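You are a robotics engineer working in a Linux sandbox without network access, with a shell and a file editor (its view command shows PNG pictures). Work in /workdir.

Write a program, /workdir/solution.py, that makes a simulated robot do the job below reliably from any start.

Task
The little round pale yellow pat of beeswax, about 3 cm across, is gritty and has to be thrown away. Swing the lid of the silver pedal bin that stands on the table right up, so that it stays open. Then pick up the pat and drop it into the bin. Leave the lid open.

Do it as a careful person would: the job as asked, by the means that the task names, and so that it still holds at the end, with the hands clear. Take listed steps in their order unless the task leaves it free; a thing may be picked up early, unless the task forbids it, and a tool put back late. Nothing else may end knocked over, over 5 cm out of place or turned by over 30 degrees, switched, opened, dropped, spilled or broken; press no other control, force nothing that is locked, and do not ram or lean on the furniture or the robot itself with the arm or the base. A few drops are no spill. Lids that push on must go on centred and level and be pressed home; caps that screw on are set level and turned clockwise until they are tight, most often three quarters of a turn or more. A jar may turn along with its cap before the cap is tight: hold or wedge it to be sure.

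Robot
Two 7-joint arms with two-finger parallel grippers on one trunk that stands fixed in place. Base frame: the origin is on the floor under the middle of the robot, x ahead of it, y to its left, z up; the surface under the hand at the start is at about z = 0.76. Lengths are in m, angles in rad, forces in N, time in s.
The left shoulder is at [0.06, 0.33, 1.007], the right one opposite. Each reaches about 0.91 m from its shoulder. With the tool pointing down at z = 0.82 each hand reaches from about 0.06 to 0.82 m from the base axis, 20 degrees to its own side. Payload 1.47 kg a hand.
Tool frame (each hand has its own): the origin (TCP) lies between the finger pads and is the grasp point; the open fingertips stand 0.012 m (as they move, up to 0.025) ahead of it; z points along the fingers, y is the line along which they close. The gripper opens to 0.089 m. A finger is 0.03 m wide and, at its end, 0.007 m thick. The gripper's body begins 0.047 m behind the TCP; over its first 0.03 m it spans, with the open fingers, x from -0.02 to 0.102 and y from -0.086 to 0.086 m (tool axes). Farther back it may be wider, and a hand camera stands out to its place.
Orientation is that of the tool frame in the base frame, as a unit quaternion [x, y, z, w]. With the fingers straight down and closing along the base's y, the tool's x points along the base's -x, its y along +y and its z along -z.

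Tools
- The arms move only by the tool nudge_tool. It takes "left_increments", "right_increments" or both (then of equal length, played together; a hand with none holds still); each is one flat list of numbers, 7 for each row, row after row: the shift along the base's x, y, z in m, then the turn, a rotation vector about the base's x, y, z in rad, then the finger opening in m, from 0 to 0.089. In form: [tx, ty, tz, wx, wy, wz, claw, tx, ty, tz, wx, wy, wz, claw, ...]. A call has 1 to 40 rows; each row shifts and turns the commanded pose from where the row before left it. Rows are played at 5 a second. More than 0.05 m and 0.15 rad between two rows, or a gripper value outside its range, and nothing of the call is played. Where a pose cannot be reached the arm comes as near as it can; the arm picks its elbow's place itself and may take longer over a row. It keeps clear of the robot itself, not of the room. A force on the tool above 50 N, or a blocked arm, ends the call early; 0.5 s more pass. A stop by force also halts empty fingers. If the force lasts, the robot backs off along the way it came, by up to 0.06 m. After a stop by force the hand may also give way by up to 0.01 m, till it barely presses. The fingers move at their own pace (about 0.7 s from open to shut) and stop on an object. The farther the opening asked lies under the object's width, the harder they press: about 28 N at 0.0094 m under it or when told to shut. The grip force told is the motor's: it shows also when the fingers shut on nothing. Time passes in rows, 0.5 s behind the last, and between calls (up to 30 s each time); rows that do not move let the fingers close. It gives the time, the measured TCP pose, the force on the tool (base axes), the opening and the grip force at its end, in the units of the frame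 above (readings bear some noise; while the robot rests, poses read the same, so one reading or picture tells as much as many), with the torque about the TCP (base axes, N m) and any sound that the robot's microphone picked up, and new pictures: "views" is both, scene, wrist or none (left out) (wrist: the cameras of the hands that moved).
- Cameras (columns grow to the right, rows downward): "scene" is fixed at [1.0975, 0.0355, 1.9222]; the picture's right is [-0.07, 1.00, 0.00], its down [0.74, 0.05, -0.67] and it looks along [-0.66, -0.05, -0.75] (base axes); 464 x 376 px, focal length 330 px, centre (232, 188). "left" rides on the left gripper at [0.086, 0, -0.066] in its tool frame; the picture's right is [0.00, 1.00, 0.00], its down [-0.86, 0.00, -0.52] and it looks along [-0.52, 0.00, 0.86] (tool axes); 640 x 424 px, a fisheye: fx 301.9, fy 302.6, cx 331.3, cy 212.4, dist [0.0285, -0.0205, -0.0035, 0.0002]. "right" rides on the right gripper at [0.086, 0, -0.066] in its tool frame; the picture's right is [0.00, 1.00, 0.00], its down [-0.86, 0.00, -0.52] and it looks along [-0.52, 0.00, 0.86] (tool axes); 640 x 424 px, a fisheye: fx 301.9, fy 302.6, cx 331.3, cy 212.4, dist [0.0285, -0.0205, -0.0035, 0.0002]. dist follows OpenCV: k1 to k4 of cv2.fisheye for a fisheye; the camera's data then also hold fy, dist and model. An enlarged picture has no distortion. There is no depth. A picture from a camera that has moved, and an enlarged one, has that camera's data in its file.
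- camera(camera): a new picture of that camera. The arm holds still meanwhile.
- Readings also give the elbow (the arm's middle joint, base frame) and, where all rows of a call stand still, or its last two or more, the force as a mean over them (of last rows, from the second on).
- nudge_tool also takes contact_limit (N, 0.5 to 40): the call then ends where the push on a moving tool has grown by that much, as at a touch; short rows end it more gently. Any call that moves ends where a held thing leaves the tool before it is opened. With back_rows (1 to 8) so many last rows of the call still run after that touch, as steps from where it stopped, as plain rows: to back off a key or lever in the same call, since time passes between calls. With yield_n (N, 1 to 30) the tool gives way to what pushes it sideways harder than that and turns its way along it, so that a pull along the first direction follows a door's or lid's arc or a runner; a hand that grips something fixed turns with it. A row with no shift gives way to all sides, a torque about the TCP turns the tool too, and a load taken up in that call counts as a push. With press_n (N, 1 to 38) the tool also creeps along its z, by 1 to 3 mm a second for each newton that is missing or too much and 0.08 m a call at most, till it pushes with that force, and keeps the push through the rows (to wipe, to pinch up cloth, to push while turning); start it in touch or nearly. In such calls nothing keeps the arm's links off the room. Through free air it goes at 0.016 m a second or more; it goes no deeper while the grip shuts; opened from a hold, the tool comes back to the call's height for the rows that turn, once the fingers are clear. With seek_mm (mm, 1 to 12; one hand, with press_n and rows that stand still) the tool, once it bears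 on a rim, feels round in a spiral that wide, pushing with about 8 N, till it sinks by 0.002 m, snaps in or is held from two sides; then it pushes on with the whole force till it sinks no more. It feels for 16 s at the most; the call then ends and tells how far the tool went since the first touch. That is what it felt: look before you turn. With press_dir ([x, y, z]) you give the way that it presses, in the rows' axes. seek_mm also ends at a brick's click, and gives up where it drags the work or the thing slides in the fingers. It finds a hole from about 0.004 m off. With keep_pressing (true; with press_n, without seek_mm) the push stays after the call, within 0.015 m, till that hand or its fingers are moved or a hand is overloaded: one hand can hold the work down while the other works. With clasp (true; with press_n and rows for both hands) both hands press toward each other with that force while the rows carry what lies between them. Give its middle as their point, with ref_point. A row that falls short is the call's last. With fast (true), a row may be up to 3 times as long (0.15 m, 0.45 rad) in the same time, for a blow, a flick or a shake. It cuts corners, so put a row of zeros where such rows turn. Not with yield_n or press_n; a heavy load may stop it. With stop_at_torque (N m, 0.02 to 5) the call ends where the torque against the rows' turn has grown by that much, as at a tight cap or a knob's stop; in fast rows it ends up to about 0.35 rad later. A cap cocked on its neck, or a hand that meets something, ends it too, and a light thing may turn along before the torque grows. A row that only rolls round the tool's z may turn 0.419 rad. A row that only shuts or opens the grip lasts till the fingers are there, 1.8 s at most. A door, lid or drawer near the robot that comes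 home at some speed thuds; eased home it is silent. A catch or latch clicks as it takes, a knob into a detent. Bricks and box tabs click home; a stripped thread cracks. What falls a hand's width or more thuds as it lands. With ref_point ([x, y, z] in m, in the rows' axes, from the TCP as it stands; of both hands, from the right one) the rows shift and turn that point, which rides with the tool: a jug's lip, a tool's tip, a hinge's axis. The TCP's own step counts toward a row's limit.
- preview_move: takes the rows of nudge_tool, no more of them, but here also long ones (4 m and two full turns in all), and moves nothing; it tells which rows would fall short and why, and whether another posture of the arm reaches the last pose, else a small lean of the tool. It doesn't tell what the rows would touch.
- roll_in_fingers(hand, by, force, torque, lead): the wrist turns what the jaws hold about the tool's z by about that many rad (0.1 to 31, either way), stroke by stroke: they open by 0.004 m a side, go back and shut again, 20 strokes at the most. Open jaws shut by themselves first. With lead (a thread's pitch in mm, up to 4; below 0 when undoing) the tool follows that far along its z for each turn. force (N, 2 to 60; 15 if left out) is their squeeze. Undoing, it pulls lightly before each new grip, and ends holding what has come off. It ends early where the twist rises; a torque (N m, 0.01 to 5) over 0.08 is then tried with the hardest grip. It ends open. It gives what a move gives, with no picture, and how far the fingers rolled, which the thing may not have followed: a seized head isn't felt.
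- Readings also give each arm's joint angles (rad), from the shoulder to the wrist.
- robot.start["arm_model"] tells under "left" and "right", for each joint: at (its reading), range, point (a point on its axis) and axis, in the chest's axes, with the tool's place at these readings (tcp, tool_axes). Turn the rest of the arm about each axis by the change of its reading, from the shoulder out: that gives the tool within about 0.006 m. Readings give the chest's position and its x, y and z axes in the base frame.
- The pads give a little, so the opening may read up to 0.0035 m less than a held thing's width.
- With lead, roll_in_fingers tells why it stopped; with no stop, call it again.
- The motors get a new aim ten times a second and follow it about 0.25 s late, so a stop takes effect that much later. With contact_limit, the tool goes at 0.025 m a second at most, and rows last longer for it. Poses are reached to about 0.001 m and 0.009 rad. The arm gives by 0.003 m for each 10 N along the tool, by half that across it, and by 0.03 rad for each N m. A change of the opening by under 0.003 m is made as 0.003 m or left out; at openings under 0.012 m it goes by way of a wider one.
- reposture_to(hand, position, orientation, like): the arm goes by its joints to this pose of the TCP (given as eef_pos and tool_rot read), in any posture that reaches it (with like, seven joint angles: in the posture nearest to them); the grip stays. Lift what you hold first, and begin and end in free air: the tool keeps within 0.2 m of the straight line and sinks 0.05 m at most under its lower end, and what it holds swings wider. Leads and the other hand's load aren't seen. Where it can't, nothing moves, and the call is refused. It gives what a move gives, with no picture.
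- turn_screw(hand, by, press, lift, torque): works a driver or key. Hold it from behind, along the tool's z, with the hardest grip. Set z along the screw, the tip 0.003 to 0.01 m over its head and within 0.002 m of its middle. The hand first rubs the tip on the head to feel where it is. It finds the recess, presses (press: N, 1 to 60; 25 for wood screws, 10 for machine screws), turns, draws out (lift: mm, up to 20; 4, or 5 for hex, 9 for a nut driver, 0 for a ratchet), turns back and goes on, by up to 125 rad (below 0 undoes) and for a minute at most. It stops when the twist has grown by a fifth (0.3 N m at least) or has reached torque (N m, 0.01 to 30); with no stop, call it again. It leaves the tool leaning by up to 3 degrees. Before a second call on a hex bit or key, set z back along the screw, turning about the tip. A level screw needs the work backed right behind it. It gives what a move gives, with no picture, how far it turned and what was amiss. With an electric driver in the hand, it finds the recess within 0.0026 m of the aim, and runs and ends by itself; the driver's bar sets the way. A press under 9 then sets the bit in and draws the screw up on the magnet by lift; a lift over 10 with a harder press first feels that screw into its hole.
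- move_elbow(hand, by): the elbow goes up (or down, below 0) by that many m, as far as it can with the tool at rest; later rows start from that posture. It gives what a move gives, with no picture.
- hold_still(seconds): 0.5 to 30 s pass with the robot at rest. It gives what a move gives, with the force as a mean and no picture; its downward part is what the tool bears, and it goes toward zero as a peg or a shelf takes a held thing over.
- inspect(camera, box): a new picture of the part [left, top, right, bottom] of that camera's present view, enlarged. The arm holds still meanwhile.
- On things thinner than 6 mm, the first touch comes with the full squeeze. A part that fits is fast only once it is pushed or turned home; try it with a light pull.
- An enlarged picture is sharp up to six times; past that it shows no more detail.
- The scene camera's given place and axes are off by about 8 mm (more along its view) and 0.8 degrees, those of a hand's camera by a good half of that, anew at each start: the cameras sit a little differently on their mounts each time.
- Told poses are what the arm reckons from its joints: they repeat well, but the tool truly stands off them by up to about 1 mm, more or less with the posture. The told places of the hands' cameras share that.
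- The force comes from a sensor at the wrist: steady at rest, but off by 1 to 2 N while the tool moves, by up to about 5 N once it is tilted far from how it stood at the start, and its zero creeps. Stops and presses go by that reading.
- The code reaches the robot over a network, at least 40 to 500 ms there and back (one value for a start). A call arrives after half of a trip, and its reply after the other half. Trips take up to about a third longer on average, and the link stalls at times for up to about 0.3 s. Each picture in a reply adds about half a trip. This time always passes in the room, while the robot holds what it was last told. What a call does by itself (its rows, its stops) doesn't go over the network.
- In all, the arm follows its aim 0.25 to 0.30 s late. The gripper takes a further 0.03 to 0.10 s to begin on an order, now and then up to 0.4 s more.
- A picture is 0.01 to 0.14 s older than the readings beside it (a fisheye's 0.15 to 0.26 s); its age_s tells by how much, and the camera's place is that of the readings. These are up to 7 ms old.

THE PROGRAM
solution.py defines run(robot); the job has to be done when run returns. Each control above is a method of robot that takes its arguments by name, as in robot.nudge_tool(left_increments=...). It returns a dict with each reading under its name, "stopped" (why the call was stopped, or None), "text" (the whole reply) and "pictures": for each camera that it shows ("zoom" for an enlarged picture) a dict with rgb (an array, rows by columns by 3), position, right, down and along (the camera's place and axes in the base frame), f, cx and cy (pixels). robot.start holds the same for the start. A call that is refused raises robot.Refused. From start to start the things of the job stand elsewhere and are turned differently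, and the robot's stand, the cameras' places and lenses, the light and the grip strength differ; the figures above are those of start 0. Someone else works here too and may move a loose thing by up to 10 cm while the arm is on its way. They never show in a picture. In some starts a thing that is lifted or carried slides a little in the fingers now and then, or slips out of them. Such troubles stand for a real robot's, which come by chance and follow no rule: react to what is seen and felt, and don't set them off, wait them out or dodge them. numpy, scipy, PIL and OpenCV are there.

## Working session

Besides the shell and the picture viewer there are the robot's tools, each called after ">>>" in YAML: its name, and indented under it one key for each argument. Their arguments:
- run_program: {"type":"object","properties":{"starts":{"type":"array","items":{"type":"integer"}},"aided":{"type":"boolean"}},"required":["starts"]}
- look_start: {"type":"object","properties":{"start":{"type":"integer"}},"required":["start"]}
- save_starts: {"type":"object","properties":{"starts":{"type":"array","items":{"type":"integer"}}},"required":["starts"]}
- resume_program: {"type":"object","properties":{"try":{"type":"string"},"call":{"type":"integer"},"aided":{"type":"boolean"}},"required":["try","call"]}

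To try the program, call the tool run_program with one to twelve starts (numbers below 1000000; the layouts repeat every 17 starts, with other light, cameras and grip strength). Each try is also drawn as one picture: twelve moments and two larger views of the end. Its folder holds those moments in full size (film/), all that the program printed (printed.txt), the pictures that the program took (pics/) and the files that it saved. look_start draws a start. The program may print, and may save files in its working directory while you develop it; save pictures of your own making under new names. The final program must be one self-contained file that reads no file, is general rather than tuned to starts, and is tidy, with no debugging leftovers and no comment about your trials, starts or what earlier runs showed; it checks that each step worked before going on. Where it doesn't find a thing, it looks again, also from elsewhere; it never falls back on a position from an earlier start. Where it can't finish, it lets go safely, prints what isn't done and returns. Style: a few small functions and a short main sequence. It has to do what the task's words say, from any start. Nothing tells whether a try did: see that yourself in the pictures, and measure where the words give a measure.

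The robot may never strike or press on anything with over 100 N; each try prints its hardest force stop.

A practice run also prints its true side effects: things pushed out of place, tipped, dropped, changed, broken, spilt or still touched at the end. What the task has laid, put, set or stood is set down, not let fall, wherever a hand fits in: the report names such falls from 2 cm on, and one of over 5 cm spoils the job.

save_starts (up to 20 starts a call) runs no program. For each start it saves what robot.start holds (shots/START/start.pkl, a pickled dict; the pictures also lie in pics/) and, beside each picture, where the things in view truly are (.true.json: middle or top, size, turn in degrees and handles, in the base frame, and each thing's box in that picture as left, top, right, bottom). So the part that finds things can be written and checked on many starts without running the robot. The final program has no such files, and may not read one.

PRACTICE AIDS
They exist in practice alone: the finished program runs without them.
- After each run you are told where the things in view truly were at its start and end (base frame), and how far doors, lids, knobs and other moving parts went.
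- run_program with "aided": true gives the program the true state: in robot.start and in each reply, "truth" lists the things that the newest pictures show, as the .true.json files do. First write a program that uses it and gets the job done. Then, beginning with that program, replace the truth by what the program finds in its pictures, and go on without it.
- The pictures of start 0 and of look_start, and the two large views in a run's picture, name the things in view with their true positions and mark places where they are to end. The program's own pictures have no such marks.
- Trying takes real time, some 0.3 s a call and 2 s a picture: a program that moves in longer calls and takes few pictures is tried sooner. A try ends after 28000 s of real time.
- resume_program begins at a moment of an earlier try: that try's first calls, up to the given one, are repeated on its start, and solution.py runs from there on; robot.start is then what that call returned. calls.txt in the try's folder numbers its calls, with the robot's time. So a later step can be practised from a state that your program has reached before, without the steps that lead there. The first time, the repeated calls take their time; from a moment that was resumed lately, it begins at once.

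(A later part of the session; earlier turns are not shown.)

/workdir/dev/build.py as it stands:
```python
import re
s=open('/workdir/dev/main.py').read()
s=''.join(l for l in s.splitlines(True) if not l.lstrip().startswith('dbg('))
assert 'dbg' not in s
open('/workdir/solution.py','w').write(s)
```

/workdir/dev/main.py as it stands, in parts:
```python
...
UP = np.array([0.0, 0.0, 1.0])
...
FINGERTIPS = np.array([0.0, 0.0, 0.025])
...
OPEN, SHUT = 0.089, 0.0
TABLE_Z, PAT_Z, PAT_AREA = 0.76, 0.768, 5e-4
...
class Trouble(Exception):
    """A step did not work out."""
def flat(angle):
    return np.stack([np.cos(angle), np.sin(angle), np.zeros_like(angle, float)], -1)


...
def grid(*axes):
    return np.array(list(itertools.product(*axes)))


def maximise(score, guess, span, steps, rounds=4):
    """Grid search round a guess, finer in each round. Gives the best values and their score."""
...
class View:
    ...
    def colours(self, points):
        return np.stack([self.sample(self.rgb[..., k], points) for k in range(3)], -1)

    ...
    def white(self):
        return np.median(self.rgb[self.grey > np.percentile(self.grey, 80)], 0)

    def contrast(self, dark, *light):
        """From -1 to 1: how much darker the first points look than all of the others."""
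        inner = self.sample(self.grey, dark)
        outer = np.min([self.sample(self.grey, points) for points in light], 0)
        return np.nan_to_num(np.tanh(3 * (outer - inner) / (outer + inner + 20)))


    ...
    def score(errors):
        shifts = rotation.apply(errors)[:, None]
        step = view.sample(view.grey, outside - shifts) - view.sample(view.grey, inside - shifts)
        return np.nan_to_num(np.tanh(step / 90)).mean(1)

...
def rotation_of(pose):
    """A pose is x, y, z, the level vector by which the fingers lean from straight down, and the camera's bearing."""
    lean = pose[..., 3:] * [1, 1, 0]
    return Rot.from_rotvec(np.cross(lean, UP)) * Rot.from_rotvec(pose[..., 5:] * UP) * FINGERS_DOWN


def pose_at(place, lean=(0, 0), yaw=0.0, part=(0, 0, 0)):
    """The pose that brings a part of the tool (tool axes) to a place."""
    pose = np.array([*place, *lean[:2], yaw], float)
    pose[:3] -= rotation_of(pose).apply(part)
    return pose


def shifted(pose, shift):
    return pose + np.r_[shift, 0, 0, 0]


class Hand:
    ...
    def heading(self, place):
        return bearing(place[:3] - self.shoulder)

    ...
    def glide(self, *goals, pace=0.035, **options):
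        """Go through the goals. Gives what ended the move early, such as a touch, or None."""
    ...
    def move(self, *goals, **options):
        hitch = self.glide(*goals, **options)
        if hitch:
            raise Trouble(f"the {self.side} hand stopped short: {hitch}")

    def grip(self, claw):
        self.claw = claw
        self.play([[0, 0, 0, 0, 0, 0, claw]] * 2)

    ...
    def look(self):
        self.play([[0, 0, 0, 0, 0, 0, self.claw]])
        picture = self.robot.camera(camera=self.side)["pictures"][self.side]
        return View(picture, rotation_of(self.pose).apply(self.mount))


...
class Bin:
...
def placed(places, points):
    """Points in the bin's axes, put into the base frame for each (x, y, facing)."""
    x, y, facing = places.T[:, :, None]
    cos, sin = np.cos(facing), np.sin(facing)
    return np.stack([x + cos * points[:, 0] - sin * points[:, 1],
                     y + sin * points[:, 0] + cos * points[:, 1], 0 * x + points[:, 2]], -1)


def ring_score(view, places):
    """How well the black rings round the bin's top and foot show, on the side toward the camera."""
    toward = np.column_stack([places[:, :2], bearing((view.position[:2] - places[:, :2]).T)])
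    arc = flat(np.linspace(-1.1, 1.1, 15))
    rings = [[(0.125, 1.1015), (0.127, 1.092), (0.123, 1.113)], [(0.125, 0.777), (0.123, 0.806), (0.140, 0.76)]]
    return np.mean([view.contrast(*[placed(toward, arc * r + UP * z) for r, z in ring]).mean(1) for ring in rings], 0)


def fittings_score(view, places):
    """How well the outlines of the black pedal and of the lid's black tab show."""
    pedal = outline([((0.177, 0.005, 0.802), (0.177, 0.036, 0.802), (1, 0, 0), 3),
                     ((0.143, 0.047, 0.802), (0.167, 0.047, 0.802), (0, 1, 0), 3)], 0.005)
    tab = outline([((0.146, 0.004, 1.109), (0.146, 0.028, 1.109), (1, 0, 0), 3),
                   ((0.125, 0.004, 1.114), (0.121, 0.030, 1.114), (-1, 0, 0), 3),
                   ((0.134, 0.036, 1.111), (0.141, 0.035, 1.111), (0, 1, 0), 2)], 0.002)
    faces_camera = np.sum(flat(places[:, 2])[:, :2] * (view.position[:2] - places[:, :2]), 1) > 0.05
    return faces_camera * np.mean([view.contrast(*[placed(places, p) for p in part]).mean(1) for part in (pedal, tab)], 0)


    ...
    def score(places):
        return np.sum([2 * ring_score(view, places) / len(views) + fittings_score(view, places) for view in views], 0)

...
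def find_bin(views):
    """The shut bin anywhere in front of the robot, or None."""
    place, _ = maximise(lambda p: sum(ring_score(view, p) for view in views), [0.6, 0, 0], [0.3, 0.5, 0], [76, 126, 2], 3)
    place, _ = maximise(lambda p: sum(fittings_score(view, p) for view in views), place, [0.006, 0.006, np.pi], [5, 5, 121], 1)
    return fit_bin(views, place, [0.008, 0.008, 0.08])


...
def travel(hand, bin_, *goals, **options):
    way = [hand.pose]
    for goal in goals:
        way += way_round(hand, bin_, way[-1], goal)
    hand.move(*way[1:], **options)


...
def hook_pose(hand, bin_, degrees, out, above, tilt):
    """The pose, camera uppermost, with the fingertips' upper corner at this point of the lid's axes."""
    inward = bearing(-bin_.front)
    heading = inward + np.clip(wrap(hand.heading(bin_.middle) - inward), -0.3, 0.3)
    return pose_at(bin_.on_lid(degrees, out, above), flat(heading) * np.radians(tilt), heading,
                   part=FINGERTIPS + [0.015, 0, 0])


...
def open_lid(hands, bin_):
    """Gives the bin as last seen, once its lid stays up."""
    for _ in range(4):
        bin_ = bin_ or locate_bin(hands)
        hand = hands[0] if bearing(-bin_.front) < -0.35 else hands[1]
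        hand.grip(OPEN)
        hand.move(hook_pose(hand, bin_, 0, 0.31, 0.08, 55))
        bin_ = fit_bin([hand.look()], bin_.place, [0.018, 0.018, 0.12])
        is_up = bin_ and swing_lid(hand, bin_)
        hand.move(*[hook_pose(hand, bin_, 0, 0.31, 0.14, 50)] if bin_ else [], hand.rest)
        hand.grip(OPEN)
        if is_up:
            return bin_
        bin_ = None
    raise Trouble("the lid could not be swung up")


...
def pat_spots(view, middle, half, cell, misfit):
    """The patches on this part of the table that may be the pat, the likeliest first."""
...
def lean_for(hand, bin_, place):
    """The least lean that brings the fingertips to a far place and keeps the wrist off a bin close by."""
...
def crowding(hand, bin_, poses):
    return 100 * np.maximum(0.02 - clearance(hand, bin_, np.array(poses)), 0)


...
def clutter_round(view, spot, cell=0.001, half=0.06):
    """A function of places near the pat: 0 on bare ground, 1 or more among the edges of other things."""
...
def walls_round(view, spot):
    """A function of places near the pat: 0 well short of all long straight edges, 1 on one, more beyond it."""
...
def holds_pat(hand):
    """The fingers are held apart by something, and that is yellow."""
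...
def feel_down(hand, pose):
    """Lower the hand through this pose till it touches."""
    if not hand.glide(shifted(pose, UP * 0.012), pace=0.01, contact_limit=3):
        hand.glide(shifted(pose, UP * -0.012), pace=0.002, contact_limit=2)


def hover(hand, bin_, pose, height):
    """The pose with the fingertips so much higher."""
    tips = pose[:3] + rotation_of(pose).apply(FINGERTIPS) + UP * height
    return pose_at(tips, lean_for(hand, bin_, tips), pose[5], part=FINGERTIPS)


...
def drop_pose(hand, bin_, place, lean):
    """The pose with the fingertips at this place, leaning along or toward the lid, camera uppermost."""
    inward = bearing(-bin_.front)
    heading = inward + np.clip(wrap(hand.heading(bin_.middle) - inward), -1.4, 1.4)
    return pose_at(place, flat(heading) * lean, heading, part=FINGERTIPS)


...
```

```bash
cd /workdir && sed -n 420,750p dev/main.py; cat dev/logger.py; awk 'length>120{print FILENAME": "FNR": "length}' solution.py
```

```text
        bin_ = None
    raise Trouble("the lid could not be swung up")


# ---------------------------------------------------------------- finding the pat

class Spot:
    """A yellow patch, with how badly its colour, size and shape fit the pat, lying or on edge."""

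    LYING = (0.35, 0.04, -0.15, -0.1, 0.3)
    ON_EDGE = (0.31, 0.035, -0.1, -0.7, 1.0)
    SPREAD = (0.06, 0.02, 0.35, 0.35, 0.35)

    def __init__(self, points, cell, yellow, red, light):
        self.points, self.middle = points, points.mean(0)
        narrow, wide = np.linalg.eigvalsh(np.cov(points[:, :2].T))
        size, length = np.log(len(points) * cell ** 2 / PAT_AREA), np.log(wide / narrow) / 2
        self.traits = np.array([yellow, red, light, size, length])
        self.misfit = np.linalg.norm((self.traits - [self.LYING, self.ON_EDGE]) / self.SPREAD, axis=1).min()


def tints(colours):
    """Yellowness, redness and lightness of each pixel, against the white of the table."""
    red, green, blue = np.moveaxis(np.log(np.nan_to_num(colours) + 5), -1, 0)
    maps = np.array([green - blue, red - green, green])
    seen = np.isfinite(colours[..., 0])
    bright = seen & (green > np.percentile(green[seen], 90) - 0.6)
    return maps - np.median(maps[:, bright], 1)[:, None, None]


def pat_spots(view, middle, half, cell, misfit):
    """The patches on this part of the table that may be the pat, the likeliest first."""
    points = plane(middle, half, cell)
    colours = cv2.GaussianBlur(view.colours(points), (0, 0), 1.2)
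    if np.isfinite(colours).mean() < 0.02:
        return []
    yellow, red, light = tints(colours)
    labels, _ = ndimage.label(ndimage.binary_opening((yellow > 0.17) & (red < 0.16) & (light > -0.9), iterations=2))
    spots = []
    for number, box in enumerate(ndimage.find_objects(labels), 1):
        patch = labels[box] == number
        if PAT_AREA / 4 < patch.sum() * cell ** 2 < PAT_AREA * 4:
            core = ndimage.distance_transform_edt(np.pad(patch, 1))[1:-1, 1:-1]
            core = core >= core.max() / 2
            spots.append(Spot(points[box][patch], cell, *(np.median(m[box][core]) for m in (yellow, red, light))))
    spots.sort(key=lambda spot: spot.misfit)
    dbg("spots", [(s.middle[:2].round(4).tolist(), s.traits.round(2).tolist(), float(s.misfit.round(1))) for s in spots[:2]])
    return [spot for spot in spots if spot.misfit < misfit]


def lean_for(hand, bin_, place):
    """The least lean that brings the fingertips to a far place and keeps the wrist off a bin close by."""
    out, to_bin = place - hand.shoulder, (bin_.middle - place)[:2]
    distance, tips_to_wrist, arm = np.linalg.norm(out), 0.282, 0.64
    spread = np.arccos(np.clip((distance ** 2 + tips_to_wrist ** 2 - arm ** 2) / (2 * distance * tips_to_wrist), -1, 1))
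    reach = max(np.arctan2(np.hypot(*out[:2]), -out[2]) - spread - 0.272, 0)
    return flat(bearing(out)) * reach + flat(bearing(to_bin)) * np.interp(np.hypot(*to_bin), [0.135, 0.235], [0.45, 0])


def crowding(hand, bin_, poses):
    return 100 * np.maximum(0.02 - clearance(hand, bin_, np.array(poses)), 0)


def look_down_on(hand, bin_, place):
    """Bring the camera straight over the pat, following it if it has moved. Gives the view and the spot."""
    for _ in range(4):
        heading, away = hand.heading(place), flat(bearing(place - bin_.middle))
        lean = lean_for(hand, bin_, place) + flat(heading) * 0.25
        poses = [pose_at(place + UP * 0.19 + away * aside, lean, heading + turn, part=CAMERA_IN_TOOL)
                 for aside, turn in grid([0, 0.03, 0.06], [0, 0.8, -0.8, 1.6, -1.6, 2.4, -2.4])]
        travel(hand, bin_, poses[crowding(hand, bin_, poses).argmin()])
        view = hand.look()
        spots = pat_spots(view, place, (0.16, 0.16), cell=0.0006, misfit=2.5)
        if not spots:
            raise Trouble("that is not the pat")
        if np.linalg.norm(spots[0].middle - place) < 0.025:
            break
        place = spots[0].middle
    return view, spots[0]


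def find_pat(hand, bin_):
    """Look over the hand's side of the table from one place after another, and at likely patches from close by."""
    if hand.twisted:
        go_home(hand, bin_)
    for ahead, aside, turn in ((0.05, 0.34, 0), (0.17, 0.3, -0.9), (-0.08, 0.36, 0), (0.1, 0.55, 0)):
        place = bin_.middle + [ahead, aside * hand.sign, 1.06]
        yaw = hand.heading(place) + turn * hand.sign
        travel(hand, bin_, pose_at(place, flat(hand.heading(place)) * 0.55, yaw))
        hand.grip(OPEN)
        side = bin_.middle + [0.1, 0.3 * hand.sign, 0]
        for guess in pat_spots(hand.look(), side, (0.36, 0.42), cell=0.0012, misfit=3.1)[:3]:
            with contextlib.suppress(Trouble):
                if bin_.gap_to(guess.middle) > 0:
                    return look_down_on(hand, bin_, guess.middle)
    return None


# ---------------------------------------------------------------- throwing the pat away

def clutter_round(view, spot, cell=0.001, half=0.06):
    """A function of places near the pat: 0 on bare ground, 1 or more among the edges of other things."""
    points = plane(spot.middle, (half, half), cell)

    def cells(places):
        return np.moveaxis((places - points[0, 0])[..., :2] / cell, -1, 0)

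    def edges(shade):
        shadow = ndimage.median(shade, np.minimum(distance.round().astype(int), 16), range(17))
        return ndimage.gaussian_gradient_magnitude(shade - np.interp(distance, range(17), shadow), 1.2)

    off_pat = np.ones(points.shape[:2])
    off_pat[tuple(np.clip(cells(spot.points).round().astype(int), 0, len(points) - 1))] = 0
    distance = ndimage.gaussian_filter(ndimage.distance_transform_edt(off_pat), 1.5)
    shades, around = view.shades(points), 1.0 * (distance > 6)
    busy = np.interp(np.max([edges(shades[..., k]) for k in range(3)], 0), [0.006, 0.02, 0.2], [0, 1, 3]) * around
    clutter = np.mean([ndimage.gaussian_filter(busy, blur) / ndimage.gaussian_filter(around, blur).clip(0.2)
                       for blur in (4, 9)], 0)
    return lambda places: ndimage.map_coordinates(clutter, cells(places), order=1, mode="nearest")


def walls_round(view, spot):
    """A function of places near the pat: 0 well short of all long straight edges, 1 on one, more beyond it."""
    outward, distances = flat(np.radians(np.arange(0, 360, 5))), np.arange(0.004, 0.04, 0.001)
    lines = grid(distances, np.linspace(-0.036, 0.036, 37)) @ np.stack([outward, np.cross(UP, outward)], 1)
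    shades = view.shades(spot.middle + lines).reshape(len(outward), len(distances), -1, 3)
    sharpness = np.abs(np.median(ndimage.gaussian_filter1d(shades, 1.2, axis=1, order=2), 2)).max(2)
    strength = np.interp(sharpness, [0.012, 0.06], [0, 1])
    return lambda places: np.max(strength * (1 + ((outward @ (places - spot.middle).T).max(1)[:, None] - distances) / 0.02))


def plan_grasp(hand, bin_, view, spot, misses):
    """The pose and the opening that put the fingertips on the barest ground beside the pat."""
    clutter, walls, lean = clutter_round(view, spot), walls_round(view, spot), lean_for(hand, bin_, spot.middle)

    def option(turn, shift):
        yaw = hand.heading(spot.middle) + turn
        along, closing = flat(yaw), flat(yaw + np.pi / 2)
        span = (spot.points - spot.middle) @ closing
        width = np.ptp(span)
        middle = spot.middle + along * shift + closing * (span.max() + span.min()) / 2
        sides = np.outer([-1, 1], width / 2 + np.array([0.005, 0.012])).ravel()
        tips = middle + grid(np.linspace(-0.015, 0.015, 7), sides) @ [along, closing]
        tilt = (width / 2 + 0.01) * abs(lean @ closing)
        dip = 0.015 * abs(lean @ along) + tilt
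        pose = pose_at(middle + UP * dip, lean, yaw, part=FINGERTIPS)
        tried = sum(np.exp(-(np.sin(yaw - old[5]) / 0.4) ** 2 - np.sum((pose - old)[:2] ** 2) / 0.008 ** 2) for old in misses)
        obstacles = 4 * np.mean(clutter(tips) ** 2) + 3 * walls(tips) + tried
        lift = dip + tilt - shift * (lean @ along)
        poor_hold = 40 * width + 3000 * shift ** 2 + 8 * shift + (lift / 0.005) ** 2
        return obstacles + poor_hold + 0.005 * abs(turn), pose, width + 0.01

    costs, poses, claws = zip(*itertools.starmap(option, grid(np.linspace(-2.6, 2.6, 53), np.linspace(-0.014, 0.014, 15))))
    best = np.argmin(costs + crowding(hand, bin_, poses))
    dbg("grasp", poses[best], claws[best])
    return poses[best], claws[best]


def holds_pat(hand):
    """The fingers are held apart by something, and that is yellow."""
    view = hand.look()
    between = grid(np.linspace(-0.025, 0.025, 26), np.linspace(-0.004, 0.004, 5), [0.022])
    red, green, blue = np.log(view.colours(hand.pose[:3] + rotation_of(hand.pose).apply(between)) / view.white() + 0.03).T
    dbg("holds", hand.width, np.mean((green - blue > 0.11) & (red - green < 0.16)))
    return hand.holding() and np.mean((green - blue > 0.11) & (red - green < 0.16)) > 0.1


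def feel_down(hand, pose):
    """Lower the hand through this pose till it touches."""
    if not hand.glide(shifted(pose, UP * 0.012), pace=0.01, contact_limit=3):
        hand.glide(shifted(pose, UP * -0.012), pace=0.002, contact_limit=2)


def hover(hand, bin_, pose, height):
    """The pose with the fingertips so much higher."""
    tips = pose[:3] + rotation_of(pose).apply(FINGERTIPS) + UP * height
    return pose_at(tips, lean_for(hand, bin_, tips), pose[5], part=FINGERTIPS)


def draw_from_wall(hand, bin_, spot):
    """Lay the shut fingertips on a pat that lies too near the bin to be gripped, and draw it away."""
    out = flat(bearing(spot.middle - bin_.middle))
    pose = pose_at(spot.middle + out * 0.001, -out * 0.7, bearing(out) - hand.sign * np.pi / 2, part=FINGERTIPS)
    hand.claw = SHUT
    travel(hand, bin_, shifted(pose, out * 0.04 + UP * 0.06))
    hand.move(shifted(pose, UP * 0.03), pace=0.015, contact_limit=4)
    feel_down(hand, pose)
    dbg("drag height", hand.pose[2] - pose[2])
    dwell, drawn = [hand.pose] * 8, shifted(hand.pose, (out + [0, hand.sign, 0]) * 0.025)
    hand.move(*dwell, drawn, pace=0.004, press_n=5, press_dir=[0, 0, -1])
    hand.move(shifted(hand.pose, UP * 0.08), pace=0.02)


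def pick_pat(hand, bin_, view, spot, misses):
    """One try at the pat. The poses at which the fingers got no hold are added to the misses."""
    pose, claw = plan_grasp(hand, bin_, view, spot, misses)
    hand.claw, leeway = claw, min(0.0005 * len(misses), 0.002)
    misses.append(pose)
    travel(hand, bin_, hover(hand, bin_, pose, 0.08))
    hand.move(shifted(pose, UP * 0.035), pace=0.015, contact_limit=5)
    spots = pat_spots(hand.look(), spot.middle, (0.1, 0.1), cell=0.0005, misfit=4)
    if not spots or np.linalg.norm(spots[0].middle - spot.middle) > 0.012:
        raise Trouble("the pat is no longer under the hand")
    closing = flat(pose[5] + np.pi / 2)
    hand.source = shifted(pose, closing * (closing @ (spots[0].middle - spot.middle)))
    feel_down(hand, hand.source)
    dbg("height", hand.pose[2] - pose[2])
    if hand.pose[2] > pose[2] + leeway:
        raise Trouble("a finger came down on something beside the pat")
    hand.grip(SHUT)
    if not 0.007 < hand.width < 0.03:
        hand.grip(claw)
        raise Trouble("the fingers did not shut on the pat")
    hand.move(shifted(hand.pose, UP * 0.03), hover(hand, bin_, pose, 0.08), pace=0.015)
    if not holds_pat(hand):
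        raise Trouble("the fingers did not get hold of the pat")
    misses.clear()


def drop_pose(hand, bin_, place, lean):
    """The pose with the fingertips at this place, leaning along or toward the lid, camera uppermost."""
    inward = bearing(-bin_.front)
    heading = inward + np.clip(wrap(hand.heading(bin_.middle) - inward), -1.4, 1.4)
    return pose_at(place, flat(heading) * lean, heading, part=FINGERTIPS)


def go_over_mouth(hand, bin_):
    """Keep low over the table till beside the bin, rise there, go over its rim and see where its mouth is."""
    beside, over = flat(1.35 * hand.sign) * 0.29, bin_.front * 0.02 + UP * 1.16
    way = [drop_pose(hand, bin_, bin_.middle + place, lean)
           for place, lean in ((beside + UP * 0.87, 0.6), (beside + UP * 1.15, 1.15), (over, 1.0), (over, 0.6))]
    travel(hand, bin_, *(way if hand.pose[2] < HINGE_Z else way[-1:]), pace=0.025)
    if not find_mouth(hand.look(), bin_):
        raise Trouble("the bin's open mouth is not under the hand")


def drop_pat(hand, bin_):
    """Open the fingers in the bin's mouth. True if they held the pat till then and it is heard to land."""
    low, high = (drop_pose(hand, bin_, bin_.middle + bin_.front * 0.02 + UP * z, 0.6) for z in (1.125, 1.16))
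    hand.move(low, pace=0.015)
    held = hand.holding()
    hand.grip(OPEN)
    landed = held and "thud" in hand.heard
    hand.move(high)
    return landed


def pat_in_bin(hand, bin_):
    """A yellow patch shows on the black floor of the bin."""
    view, points = hand.look(), plane(bin_.middle, (0.11, 0.11), 0.002, BIN_FLOOR_Z)
    red, green, blue = cv2.GaussianBlur(np.nan_to_num(view.colours(points)) / view.white(), (0, 0), 1.5).T
    inside = bin_.gap_to(points).T < -0.01
    yellow = inside & (green - blue > 0.025) & (green > 1.2 * blue) & (red < 1.3 * green)
    dbg("in bin", yellow.sum(), (green - blue)[inside].max())
    return yellow.sum() >= 20


def let_go(hand, bin_):
    """Put whatever the hand holds back where it came from, and lift the hand clear of the table."""
    if hand.holding():
        travel(hand, bin_, shifted(hand.source, UP * 0.03))
        feel_down(hand, hand.source)
        hand.grip(hand.width + 0.012)
    if hand.pose[2] < TABLE_Z + 0.1:
        hand.glide(shifted(hand.pose, UP * 0.03), hover(hand, bin_, hand.pose, TABLE_Z + 0.12 - hand.pose[2]), pace=0.02)


def carry_pat(hand, bin_):
    """True if the pat ends in the bin, be it dropped there or have it slipped in."""
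    try:
        go_over_mouth(hand, bin_)
        return drop_pat(hand, bin_) or pat_in_bin(hand, bin_)
    except Trouble as trouble:
        if hand.holding() or hand.pose[2] < HINGE_Z:
            raise
        print(f"Looking into the bin: {trouble}")
    hand.grip(OPEN)
    go_over_mouth(hand, bin_)
    return pat_in_bin(hand, bin_)


def discard_pat(hand, bin_):
    """True once the pat is in the bin; False if this hand does not find it or cannot bring it there."""
    misses = []
    for _ in range(15):
        try:
            sighting = find_pat(hand, bin_)
            if not sighting:
                return False
            view, spot = sighting
            if bin_.gap_to(spot.middle) < 0.04:
                draw_from_wall(hand, bin_, spot)
                continue
            pick_pat(hand, bin_, view, spot, misses)
            if carry_pat(hand, bin_):
                return True
        except Trouble as trouble:
            print(f"Trying again: {trouble}")
            let_go(hand, bin_)
    return False


def give_up(robot, hands, bin_):
    for hand in hands:
        with contextlib.suppress(Trouble, robot.Refused):
            let_go(hand, bin_)
            hand.glide(hand.rest, contact_limit=5)


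def run(robot):
    hands = [Hand(robot, side) for side in ("left", "right")]
    bin_, left_to_do = None, "the lid is not up and the pat is not in the bin"
    try:
        for hand in hands:
            hand.straighten()
        bin_ = open_lid(hands, find_bin([hand.first_view for hand in hands]))
        left_to_do = "the pat is not seen in the bin"
        for hand in hands:
            done = discard_pat(hand, bin_)
            left_to_do = "the hand is not clear of the bin" if done else left_to_do
            go_home(hand, bin_)
            if done:
                print("Done: the lid is up and the pat is in the bin.")
                return
        raise Trouble("neither hand could find it or bring it there")
    except (Trouble, robot.Refused) as trouble:
        give_up(robot, hands, bin_)
        print(f"Not done: {left_to_do} ({trouble}).")


# ---- practice-only logging
import pickle as _pk, time as _tm
_LOG = []
_out = open('log.txt', 'w'); _print = print
def _p(*a): _print(*a, file=_out, flush=True)
def print(*a): _p(*a); _print(*a)
def dbg(*a):
    _p("   #", *[np.round(x, 4).tolist() if isinstance(x, (np.ndarray, float)) else x for x in a])
class _Spy:
    def __init__(s, r):
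        s.r, s.start, s.n, s.T, s.Refused = r, r.start, 0, {}, r.Refused
        s.tr(r.start)
    def tr(s, rep):
        for t in rep.get("truth", []):
            if t["name"] in ("bin", "bin lid", "pat of beeswax"):
                v = t["now"] if t["name"] == "bin lid" else (t["centre"], t["yaw"], t["tilt"])
                if s.T.get(t["name"]) != v: _p("   TRUE", t["name"], v)
                s.T[t["name"]] = v
    def __getattr__(s, name):
        def call(**k):
            rep = getattr(s.r, name)(**k); s.n += 1
            if name == "reposture_to": _p(s.n, rep["time"], "reposture", k["hand"], rep[k["hand"] + "_eef_pos"], np.round(rep[k["hand"] + "_joint angles"], 2).tolist(), rep["stopped"])
            if name == "nudge_tool":
                h = "left" if "left_increments" in k else "right"
                ex = [l[:150] for l in rep["text"].split("\n") if not l.startswith(("left_", "right_", "chest", "time", "left joints", "right joints"))]
                n = len(k[h + "_increments"]) // 7
                if n > 1 or ex or np.any(k[h + "_increments"][:6]):
                    _p(s.n, rep["time"], h[0], n, rep[h + "_eef_pos"], rep[h + "_contact_force"], rep[h + "_width"], np.round(rep[h + "_joint angles"], 2).tolist(), ex or "")
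            s.tr(rep)
            _LOG.append((s.n, name, {a: b for a, b in rep.items() if a not in ("text", "truth")}, dict(s.T)))
            return rep
        return call
_run = run
def run(robot):
    try: _run(_Spy(robot))
    finally: _pk.dump((robot.start, _LOG), open("log.pkl", "wb"))
solution.py: 253: 122
solution.py: 267: 122
solution.py: 268: 127
solution.py: 543: 124
solution.py: 561: 126
solution.py: 567: 123
solution.py: 576: 122
solution.py: 674: 121
```

```bash
cd /workdir && cp dev/main.py dev/main_before_tidy.py && python - <<'EOF'
p='dev/main.py'
s=open(p).read()
def rep(a,b):
    global s
    assert s.count(a)==1,(s.count(a),a)
    s=s.replace(a,b)

rep('''    return faces_camera * np.mean([view.contrast(*[placed(places, p) for p in part]).mean(1) for part in (pedal, tab)], 0)
''','''    contrasts = [view.contrast(*[placed(places, points) for points in part]).mean(1) for part in (pedal, tab)]
    return faces_camera * np.mean(contrasts, 0)
''')
rep('''    place, _ = maximise(lambda p: sum(ring_score(view, p) for view in views), [0.6, 0, 0], [0.3, 0.5, 0], [76, 126, 2], 3)
    place, _ = maximise(lambda p: sum(fittings_score(view, p) for view in views), place, [0.006, 0.006, np.pi], [5, 5, 121], 1)
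''','''    def in_all_views(score):
        return lambda places: sum(score(view, places) for view in views)

    place, _ = maximise(in_all_views(ring_score), [0.6, 0, 0], [0.3, 0.5, 0], [76, 126, 2], 3)
    place, _ = maximise(in_all_views(fittings_score), place, [0.006, 0.006, np.pi], [5, 5, 121], 1)
''')
rep('''        hand.move(*[hook_pose(hand, bin_, 0, 0.31, 0.14, 50)] if bin_ else [], hand.rest)
''','''        clear_of_lid = [hook_pose(hand, bin_, 0, 0.31, 0.14, 50)] if bin_ else []
        hand.move(*clear_of_lid, hand.rest)
''')
rep('''        self.traits = np.array([yellow, red, light, size, length])
        self.misfit = np.linalg.norm((self.traits - [self.LYING, self.ON_EDGE]) / self.SPREAD, axis=1).min()
''','''        off = np.array([yellow, red, light, size, length]) - [self.LYING, self.ON_EDGE]
        self.misfit = np.linalg.norm(off / self.SPREAD, axis=1).min()
''')
rep('''s.traits.round(2).tolist(), ''','')
rep('''    """A yellow patch, with how badly its colour, size and shape fit the pat, lying or on edge."""
''','''    """A yellow patch, with how badly its three tints, its size and its shape fit the pat, lying or on edge."""
''')
rep('''    return lambda places: np.max(strength * (1 + ((outward @ (places - spot.middle).T).max(1)[:, None] - distances) / 0.02))
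''','''
    def walls(places):
        beyond = (outward @ (places - spot.middle).T).max(1)[:, None] - distances
        return np.max(strength * (1 + beyond / 0.02))

    return walls
''')
a=s.index('def plan_grasp('); b=s.index('def holds_pat(')
s=s[:a]+'''def grasp_at(spot, lean, yaw, shift):
    """A grasp so far off the pat's middle: its pose, opening, the ground under the fingertips and how poor it is."""
    along, closing = flat(yaw), flat(yaw + np.pi / 2)
    span = (spot.points - spot.middle) @ closing
    width = np.ptp(span)
    middle = spot.middle + along * shift + closing * (span.max() + span.min()) / 2
    sides = np.outer([-1, 1], width / 2 + np.array([0.005, 0.012])).ravel()
    ground = middle + grid(np.linspace(-0.015, 0.015, 7), sides) @ [along, closing]
    tilt = (width / 2 + 0.01) * abs(lean @ closing)
    dip = 0.015 * abs(lean @ along) + tilt
    lift = dip + tilt - shift * (lean @ along)
    poor_hold = 40 * width + 3000 * shift ** 2 + 8 * shift + (lift / 0.005) ** 2
    return pose_at(middle + UP * dip, lean, yaw, part=FINGERTIPS), width + 0.01, ground, poor_hold


def likeness(pose, other):
    """From 0 to 1: how nearly two poses put the fingertips on the same ground."""
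    return np.exp(-(np.sin(pose[5] - other[5]) / 0.4) ** 2 - np.sum((pose - other)[:2] ** 2) / 0.008 ** 2)


def plan_grasp(hand, bin_, view, spot, misses):
    """The pose and the opening that put the fingertips on the barest ground beside the pat."""
    clutter, walls, lean = clutter_round(view, spot), walls_round(view, spot), lean_for(hand, bin_, spot.middle)

    def option(turn, shift):
        pose, claw, ground, poor_hold = grasp_at(spot, lean, hand.heading(spot.middle) + turn, shift)
        obstacles = 4 * np.mean(clutter(ground) ** 2) + 3 * walls(ground) + sum(likeness(pose, m) for m in misses)
        return obstacles + poor_hold + 0.005 * abs(turn), pose, claw

    turns, shifts = np.linspace(-2.6, 2.6, 53), np.linspace(-0.014, 0.014, 15)
    costs, poses, claws = zip(*[option(turn, shift) for turn, shift in grid(turns, shifts)])
    best = np.argmin(costs + crowding(hand, bin_, poses))
    dbg("grasp", poses[best], claws[best])
    return poses[best], claws[best]


'''+s[b:]
rep('''    red, green, blue = np.log(view.colours(hand.pose[:3] + rotation_of(hand.pose).apply(between)) / view.white() + 0.03).T
''','''    colours = view.colours(hand.pose[:3] + rotation_of(hand.pose).apply(between))
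    red, green, blue = np.log(colours / view.white() + 0.03).T
''')
rep('''        hand.glide(shifted(hand.pose, UP * 0.03), hover(hand, bin_, hand.pose, TABLE_Z + 0.12 - hand.pose[2]), pace=0.02)
''','''        clear = hover(hand, bin_, hand.pose, TABLE_Z + 0.12 - hand.pose[2])
        hand.glide(shifted(hand.pose, UP * 0.03), clear, pace=0.02)
''')
rep('''    """True if the pat ends in the bin, be it dropped there or have it slipped in."""
''','''    """True if the pat ends in the bin. If it leaves the fingers above the rim, the hand looks whether it fell in."""
''')
# pick_pat in two steps
a=s.index('def pick_pat('); b=s.index('def drop_pose(')
s=s[:a]+'''def straddle(hand, bin_, spot, pose):
    """Bring the fingertips down to the ground on either side of the pat, with a last look on the way."""
    travel(hand, bin_, hover(hand, bin_, pose, 0.08))
    hand.move(shifted(pose, UP * 0.035), pace=0.015, contact_limit=5)
    spots = pat_spots(hand.look(), spot.middle, (0.1, 0.1), cell=0.0005, misfit=4)
    if not spots or np.linalg.norm(spots[0].middle - spot.middle) > 0.012:
        raise Trouble("the pat is no longer under the hand")
    closing = flat(pose[5] + np.pi / 2)
    hand.source = shifted(pose, closing * (closing @ (spots[0].middle - spot.middle)))
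    feel_down(hand, hand.source)


def pick_pat(hand, bin_, view, spot, misses):
    """One try at the pat. The poses at which the fingers got no hold are added to the misses."""
    pose, claw = plan_grasp(hand, bin_, view, spot, misses)
    hand.claw, leeway = claw, min(0.0005 * len(misses), 0.002)
    misses.append(pose)
    straddle(hand, bin_, spot, pose)
    dbg("height", hand.pose[2] - pose[2])
    if hand.pose[2] > pose[2] + leeway:
        raise Trouble("a finger came down on something beside the pat")
    hand.grip(SHUT)
    if not 0.007 < hand.width < 0.03:
        hand.grip(claw)
        raise Trouble("the fingers did not shut on the pat")
    hand.move(shifted(hand.pose, UP * 0.03), hover(hand, bin_, pose, 0.08), pace=0.015)
    if not holds_pat(hand):
        raise Trouble("the fingers did not get hold of the pat")
    misses.clear()


'''+s[b:]
open(p,'w').write(s)
EOF
python dev/build.py && awk 'length>120{print FILENAME": "FNR": "length}' solution.py; python -m pyflakes solution.py 2>&1 | head; python -c "import solution"; ls; ls runs 2>/dev/null | tail -3; cat dev/t35.py
```

```text
python3.13: No module named pyflakes
dev
pics
runs
shots
solution.py
start0
summ.py
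019_start147
019_start150
019_start155
import pickle,numpy as np
R,F=pickle.load(open('/tmp/spots.pkl','rb'))
def mis(t): return np.linalg.norm((t-np.array([[0.35,0.04,-0.15,-0.1,0.3],[0.31,0.035,-0.1,-0.7,1.0]]))/[0.06,0.02,0.35,0.35,0.35],axis=1).min()
for k in('survey','close','near'):
    for e in(False,True):
        X=sorted([mis(x[2]) for x in R if x[:2]==(k,e) and x[2] is not None]); print(k,e,np.round([np.median(X),*X[-3:]],2))
for f in sorted(F,key=lambda f:mis(f[4]))[:14]: print(round(mis(f[4]),2),f[:3],f[3].round(3),f[4].round(2),np.hypot(*(f[3]-f[5])[:2]).round(2))
```

>>> run_program:
  starts: [200,201,202,203,204,205,206,207,208,209,210,211]
  aided: false

```text
start 200: the program ran to its end; ended at 108 s after 43 calls; force stops 0; side effects: none; picture: runs/020_start200/film.png
truly, at the start (base frame, m): bin lid middle [0.503, -0.124, 1.123], turned to -0.0 degrees (shut 0.0, open 94.0); pat of beeswax middle [0.719, 0.223, 0.769], turned -125.0 degrees; bin middle [0.504, -0.125, 0.932], turned -121.0 degrees
truly, at the end (base frame, m): bin lid middle [0.631, -0.201, 1.234], turned to 94.0 degrees (shut 0.0, open 94.0); pat of beeswax middle [0.517, -0.151, 0.788], turned -3.0 degrees; bin middle [0.504, -0.125, 0.932], turned -121.0 degrees
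truly, parts that move: bin lid turns from 0 (shut) to 94 (open) degrees: -0 at the start, -0 to 94 on the way, 94 at the end; bin pedal turns from 0 (shut) to 6 (open) degrees: -0 at the start, -0 to -0 on the way, -0 at the end
Done: the lid is up and the pat is in the bin.

start 201: the program ran to its end; ended at 112 s after 42 calls; force stops 0; side effects: none; picture: runs/020_start201/film.png
truly, at the start (base frame, m): bin lid middle [0.491, -0.065, 1.123], turned to -0.0 degrees (shut 0.0, open 94.0); pat of beeswax middle [0.719, 0.223, 0.769], turned -125.0 degrees; bin middle [0.491, -0.064, 0.932], turned -16.0 degrees
truly, at the end (base frame, m): bin lid middle [0.532, 0.079, 1.234], turned to 94.0 degrees (shut 0.0, open 94.0); pat of beeswax middle [0.586, -0.077, 0.794], turned -59.0 degrees; bin middle [0.49, -0.063, 0.932], turned -16.0 degrees
truly, parts that move: bin lid turns from 0 (shut) to 94 (open) degrees: -0 at the start, -0 to 94 on the way, 94 at the end; bin pedal turns from 0 (shut) to 6 (open) degrees: -0 at the start, -0 to -0 on the way, -0 at the end
Done: the lid is up and the pat is in the bin.

start 202: the program ran to its end; ended at 113 s after 43 calls; force stops 0; side effects: none; picture: runs/020_start202/film.png
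truly, at the start (base frame, m): bin lid middle [0.55, -0.062, 1.123], turned to -0.0 degrees (shut 0.0, open 94.0); pat of beeswax middle [0.769, 0.273, 0.769], turned -125.0 degrees; bin middle [0.551, -0.062, 0.932], turned -92.0 degrees
truly, at the end (base frame, m): bin lid middle [0.699, -0.066, 1.234], turned to 94.0 degrees (shut 0.0, open 94.0); pat of beeswax middle [0.559, -0.083, 0.788], turned -35.0 degrees; bin middle [0.551, -0.062, 0.932], turned -91.0 degrees
truly, parts that move: bin lid turns from 0 (shut) to 94 (open) degrees: -0 at the start, -0 to 94 on the way, 94 at the end; bin pedal turns from 0 (shut) to 6 (open) degrees: -0 at the start, -0 to -0 on the way, -0 at the end
Done: the lid is up and the pat is in the bin.

start 203: the program ran to its end; ended at 105 s after 43 calls; force stops 0; side effects: none; picture: runs/020_start203/film.png
truly, at the start (base frame, m): bin lid middle [0.521, -0.075, 1.123], turned to -0.0 degrees (shut 0.0, open 94.0); pat of beeswax middle [0.769, 0.173, 0.769], turned -125.0 degrees; bin middle [0.522, -0.075, 0.932], turned -110.0 degrees
truly, at the end (base frame, m): bin lid middle [0.661, -0.127, 1.234], turned to 94.0 degrees (shut 0.0, open 94.0); pat of beeswax middle [0.586, -0.043, 0.788], turned -148.0 degrees; bin middle [0.522, -0.075, 0.932], turned -111.0 degrees
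truly, parts that move: bin lid turns from 0 (shut) to 94 (open) degrees: -0 at the start, -0 to 94 on the way, 94 at the end; bin pedal turns from 0 (shut) to 6 (open) degrees: -0 at the start, -0 to -0 on the way, -0 at the end
Done: the lid is up and the pat is in the bin.

start 204: the program ran to its end; ended at 104 s after 43 calls; force stops 0; side effects: none; picture: runs/020_start204/film.png
truly, at the start (base frame, m): bin lid middle [0.508, -0.119, 1.123], turned to -0.0 degrees (shut 0.0, open 94.0); pat of beeswax middle [0.719, 0.173, 0.769], turned -125.0 degrees; bin middle [0.508, -0.12, 0.932], turned -154.0 degrees
truly, at the end (base frame, m): bin lid middle [0.572, -0.253, 1.234], turned to 94.0 degrees (shut 0.0, open 94.0); pat of beeswax middle [0.548, -0.149, 0.788], turned -38.0 degrees; bin middle [0.508, -0.12, 0.932], turned -154.0 degrees
truly, parts that move: bin lid turns from 0 (shut) to 94 (open) degrees: -0 at the start, -0 to 94 on the way, 94 at the end; bin pedal turns from 0 (shut) to 6 (open) degrees: -0 at the start, -0 to -0 on the way, -0 at the end
Done: the lid is up and the pat is in the bin.

start 205: the program ran to its end; ended at 115 s after 43 calls; force stops 0; side effects: none; picture: runs/020_start205/film.png
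truly, at the start (base frame, m): bin lid middle [0.501, -0.1, 1.123], turned to -0.0 degrees (shut 0.0, open 94.0); pat of beeswax middle [0.769, 0.173, 0.769], turned -125.0 degrees; bin middle [0.502, -0.1, 0.932], turned -74.0 degrees
truly, at the end (base frame, m): bin lid middle [0.644, -0.06, 1.234], turned to 94.0 degrees (shut 0.0, open 94.0); pat of beeswax middle [0.462, -0.099, 0.788], turned 177.0 degrees; bin middle [0.502, -0.1, 0.932], turned -74.0 degrees
truly, parts that move: bin lid turns from 0 (shut) to 94 (open) degrees: -0 at the start, -0 to 94 on the way, 94 at the end; bin pedal turns from 0 (shut) to 6 (open) degrees: -0 at the start, -0 to -0 on the way, -0 at the end
Done: the lid is up and the pat is in the bin.

start 206: the program ran to its end; ended at 116 s after 42 calls; force stops 0; side effects: none; picture: runs/020_start206/film.png
truly, at the start (base frame, m): bin lid middle [0.469, 0.002, 1.123], turned to -0.0 degrees (shut 0.0, open 94.0); pat of beeswax middle [0.669, 0.273, 0.769], turned -125.0 degrees; bin middle [0.469, 0.003, 0.932], turned -11.0 degrees
truly, at the end (base frame, m): bin lid middle [0.496, 0.148, 1.234], turned to 94.0 degrees (shut 0.0, open 94.0); pat of beeswax middle [0.547, 0.068, 0.797], turned 46.0 degrees; bin middle [0.469, 0.003, 0.932], turned -11.0 degrees
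truly, parts that move: bin lid turns from 0 (shut) to 94 (open) degrees: -0 at the start, -0 to 94 on the way, 94 at the end; bin pedal turns from 0 (shut) to 6 (open) degrees: -0 at the start, -0 to -0 on the way, -0 at the end; left eye shield of the buffer turns from 0 (shut) to 95 (open) degrees: -0 at the start, -0 to -0 on the way, -0 at the end
Done: the lid is up and the pat is in the bin.

start 207: the program ran to its end; ended at 107 s after 43 calls; force stops 0; side effects: none; picture: runs/020_start207/film.png
truly, at the start (base frame, m): bin lid middle [0.503, -0.109, 1.123], turned to -0.0 degrees (shut 0.0, open 94.0); pat of beeswax middle [0.719, 0.123, 0.769], turned -125.0 degrees; bin middle [0.504, -0.11, 0.932], turned -151.0 degrees
truly, at the end (base frame, m): bin lid middle [0.575, -0.24, 1.234], turned to 94.0 degrees (shut 0.0, open 94.0); pat of beeswax middle [0.577, -0.122, 0.788], turned -9.0 degrees; bin middle [0.504, -0.11, 0.932], turned -151.0 degrees
truly, parts that move: bin lid turns from 0 (shut) to 94 (open) degrees: -0 at the start, -0 to 94 on the way, 94 at the end; bin pedal turns from 0 (shut) to 6 (open) degrees: -0 at the start, -0 to -0 on the way, -0 at the end
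Done: the lid is up and the pat is in the bin.

start 208: the program ran to its end; ended at 103 s after 43 calls; force stops 0; side effects: none; picture: runs/020_start208/film.png
truly, at the start (base frame, m): bin lid middle [0.535, -0.164, 1.123], turned to -0.0 degrees (shut 0.0, open 94.0); pat of beeswax middle [0.719, 0.123, 0.769], turned -125.0 degrees; bin middle [0.536, -0.164, 0.932], turned -82.0 degrees
truly, at the end (base frame, m): bin lid middle [0.683, -0.144, 1.234], turned to 94.0 degrees (shut 0.0, open 94.0); pat of beeswax middle [0.497, -0.233, 0.794], turned -86.0 degrees; bin middle [0.536, -0.164, 0.932], turned -82.0 degrees
truly, parts that move: bin lid turns from 0 (shut) to 94 (open) degrees: -0 at the start, -0 to 94 on the way, 94 at the end; bin pedal turns from 0 (shut) to 6 (open) degrees: -0 at the start, -0 to -0 on the way, -0 at the end; head of the work lamp turns from -30 (shut) to 20 (open) degrees: 0 at the start, 0 to 0 on the way, 0 at the end; left eye shield of the buffer turns from 0 (shut) to 95 (open) degrees: -0 at the start, -0 to -0 on the way, -0 at the end
Done: the lid is up and the pat is in the bin.

start 209: the program ran to its end; ended at 117 s after 43 calls; force stops 0; side effects: none; picture: runs/020_start209/film.png
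truly, at the start (base frame, m): bin lid middle [0.496, -0.09, 1.123], turned to -0.0 degrees (shut 0.0, open 94.0); pat of beeswax middle [0.719, 0.323, 0.769], turned -125.0 degrees; bin middle [0.496, -0.091, 0.932], turned -167.0 degrees
truly, at the end (base frame, m): bin lid middle [0.529, -0.235, 1.234], turned to 94.0 degrees (shut 0.0, open 94.0); pat of beeswax middle [0.587, -0.129, 0.788], turned -164.0 degrees; bin middle [0.496, -0.091, 0.932], turned -167.0 degrees
truly, parts that move: bin lid turns from 0 (shut) to 94 (open) degrees: -0 at the start, -0 to 94 on the way, 94 at the end; bin pedal turns from 0 (shut) to 6 (open) degrees: -0 at the start, -0 to -0 on the way, -0 at the end; left eye shield of the buffer turns from 0 (shut) to 95 (open) degrees: -0 at the start, -0 to -0 on the way, -0 at the end
Done: the lid is up and the pat is in the bin.

start 210: the program ran to its end; ended at 112 s after 43 calls; force stops 0; side effects: none; picture: runs/020_start210/film.png
truly, at the start (base frame, m): bin lid middle [0.538, -0.154, 1.123], turned to -0.0 degrees (shut 0.0, open 94.0); pat of beeswax middle [0.769, 0.173, 0.769], turned -125.0 degrees; bin middle [0.539, -0.154, 0.932], turned -108.0 degrees
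truly, at the end (base frame, m): bin lid middle [0.68, -0.199, 1.234], turned to 94.0 degrees (shut 0.0, open 94.0); pat of beeswax middle [0.494, -0.143, 0.788], turned -176.0 degrees; bin middle [0.539, -0.154, 0.932], turned -108.0 degrees
truly, parts that move: bin lid turns from 0 (shut) to 94 (open) degrees: -0 at the start, -0 to 94 on the way, 94 at the end; bin pedal turns from 0 (shut) to 6 (open) degrees: -0 at the start, -0 to -0 on the way, -0 at the end
Done: the lid is up and the pat is in the bin.

start 211: the program ran to its end; ended at 109 s after 43 calls; force stops 0; side effects: none; picture: runs/020_start211/film.png
truly, at the start (base frame, m): bin lid middle [0.474, -0.129, 1.123], turned to -0.0 degrees (shut 0.0, open 94.0); pat of beeswax middle [0.719, 0.323, 0.769], turned -125.0 degrees; bin middle [0.474, -0.13, 0.932], turned -155.0 degrees
truly, at the end (base frame, m): bin lid middle [0.536, -0.264, 1.234], turned to 94.0 degrees (shut 0.0, open 94.0); pat of beeswax middle [0.552, -0.065, 0.795], turned 23.0 degrees; bin middle [0.474, -0.13, 0.932], turned -155.0 degrees
truly, parts that move: bin lid turns from 0 (shut) to 94 (open) degrees: -0 at the start, -0 to 94 on the way, 94 at the end; bin pedal turns from 0 (shut) to 6 (open) degrees: -0 at the start, -0 to -0 on the way, -0 at the end; left eye shield of the buffer turns from 0 (shut) to 95 (open) degrees: -0 at the start, -0 to -0 on the way, -0 at the end
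Done: the lid is up and the pat is in the bin.
```

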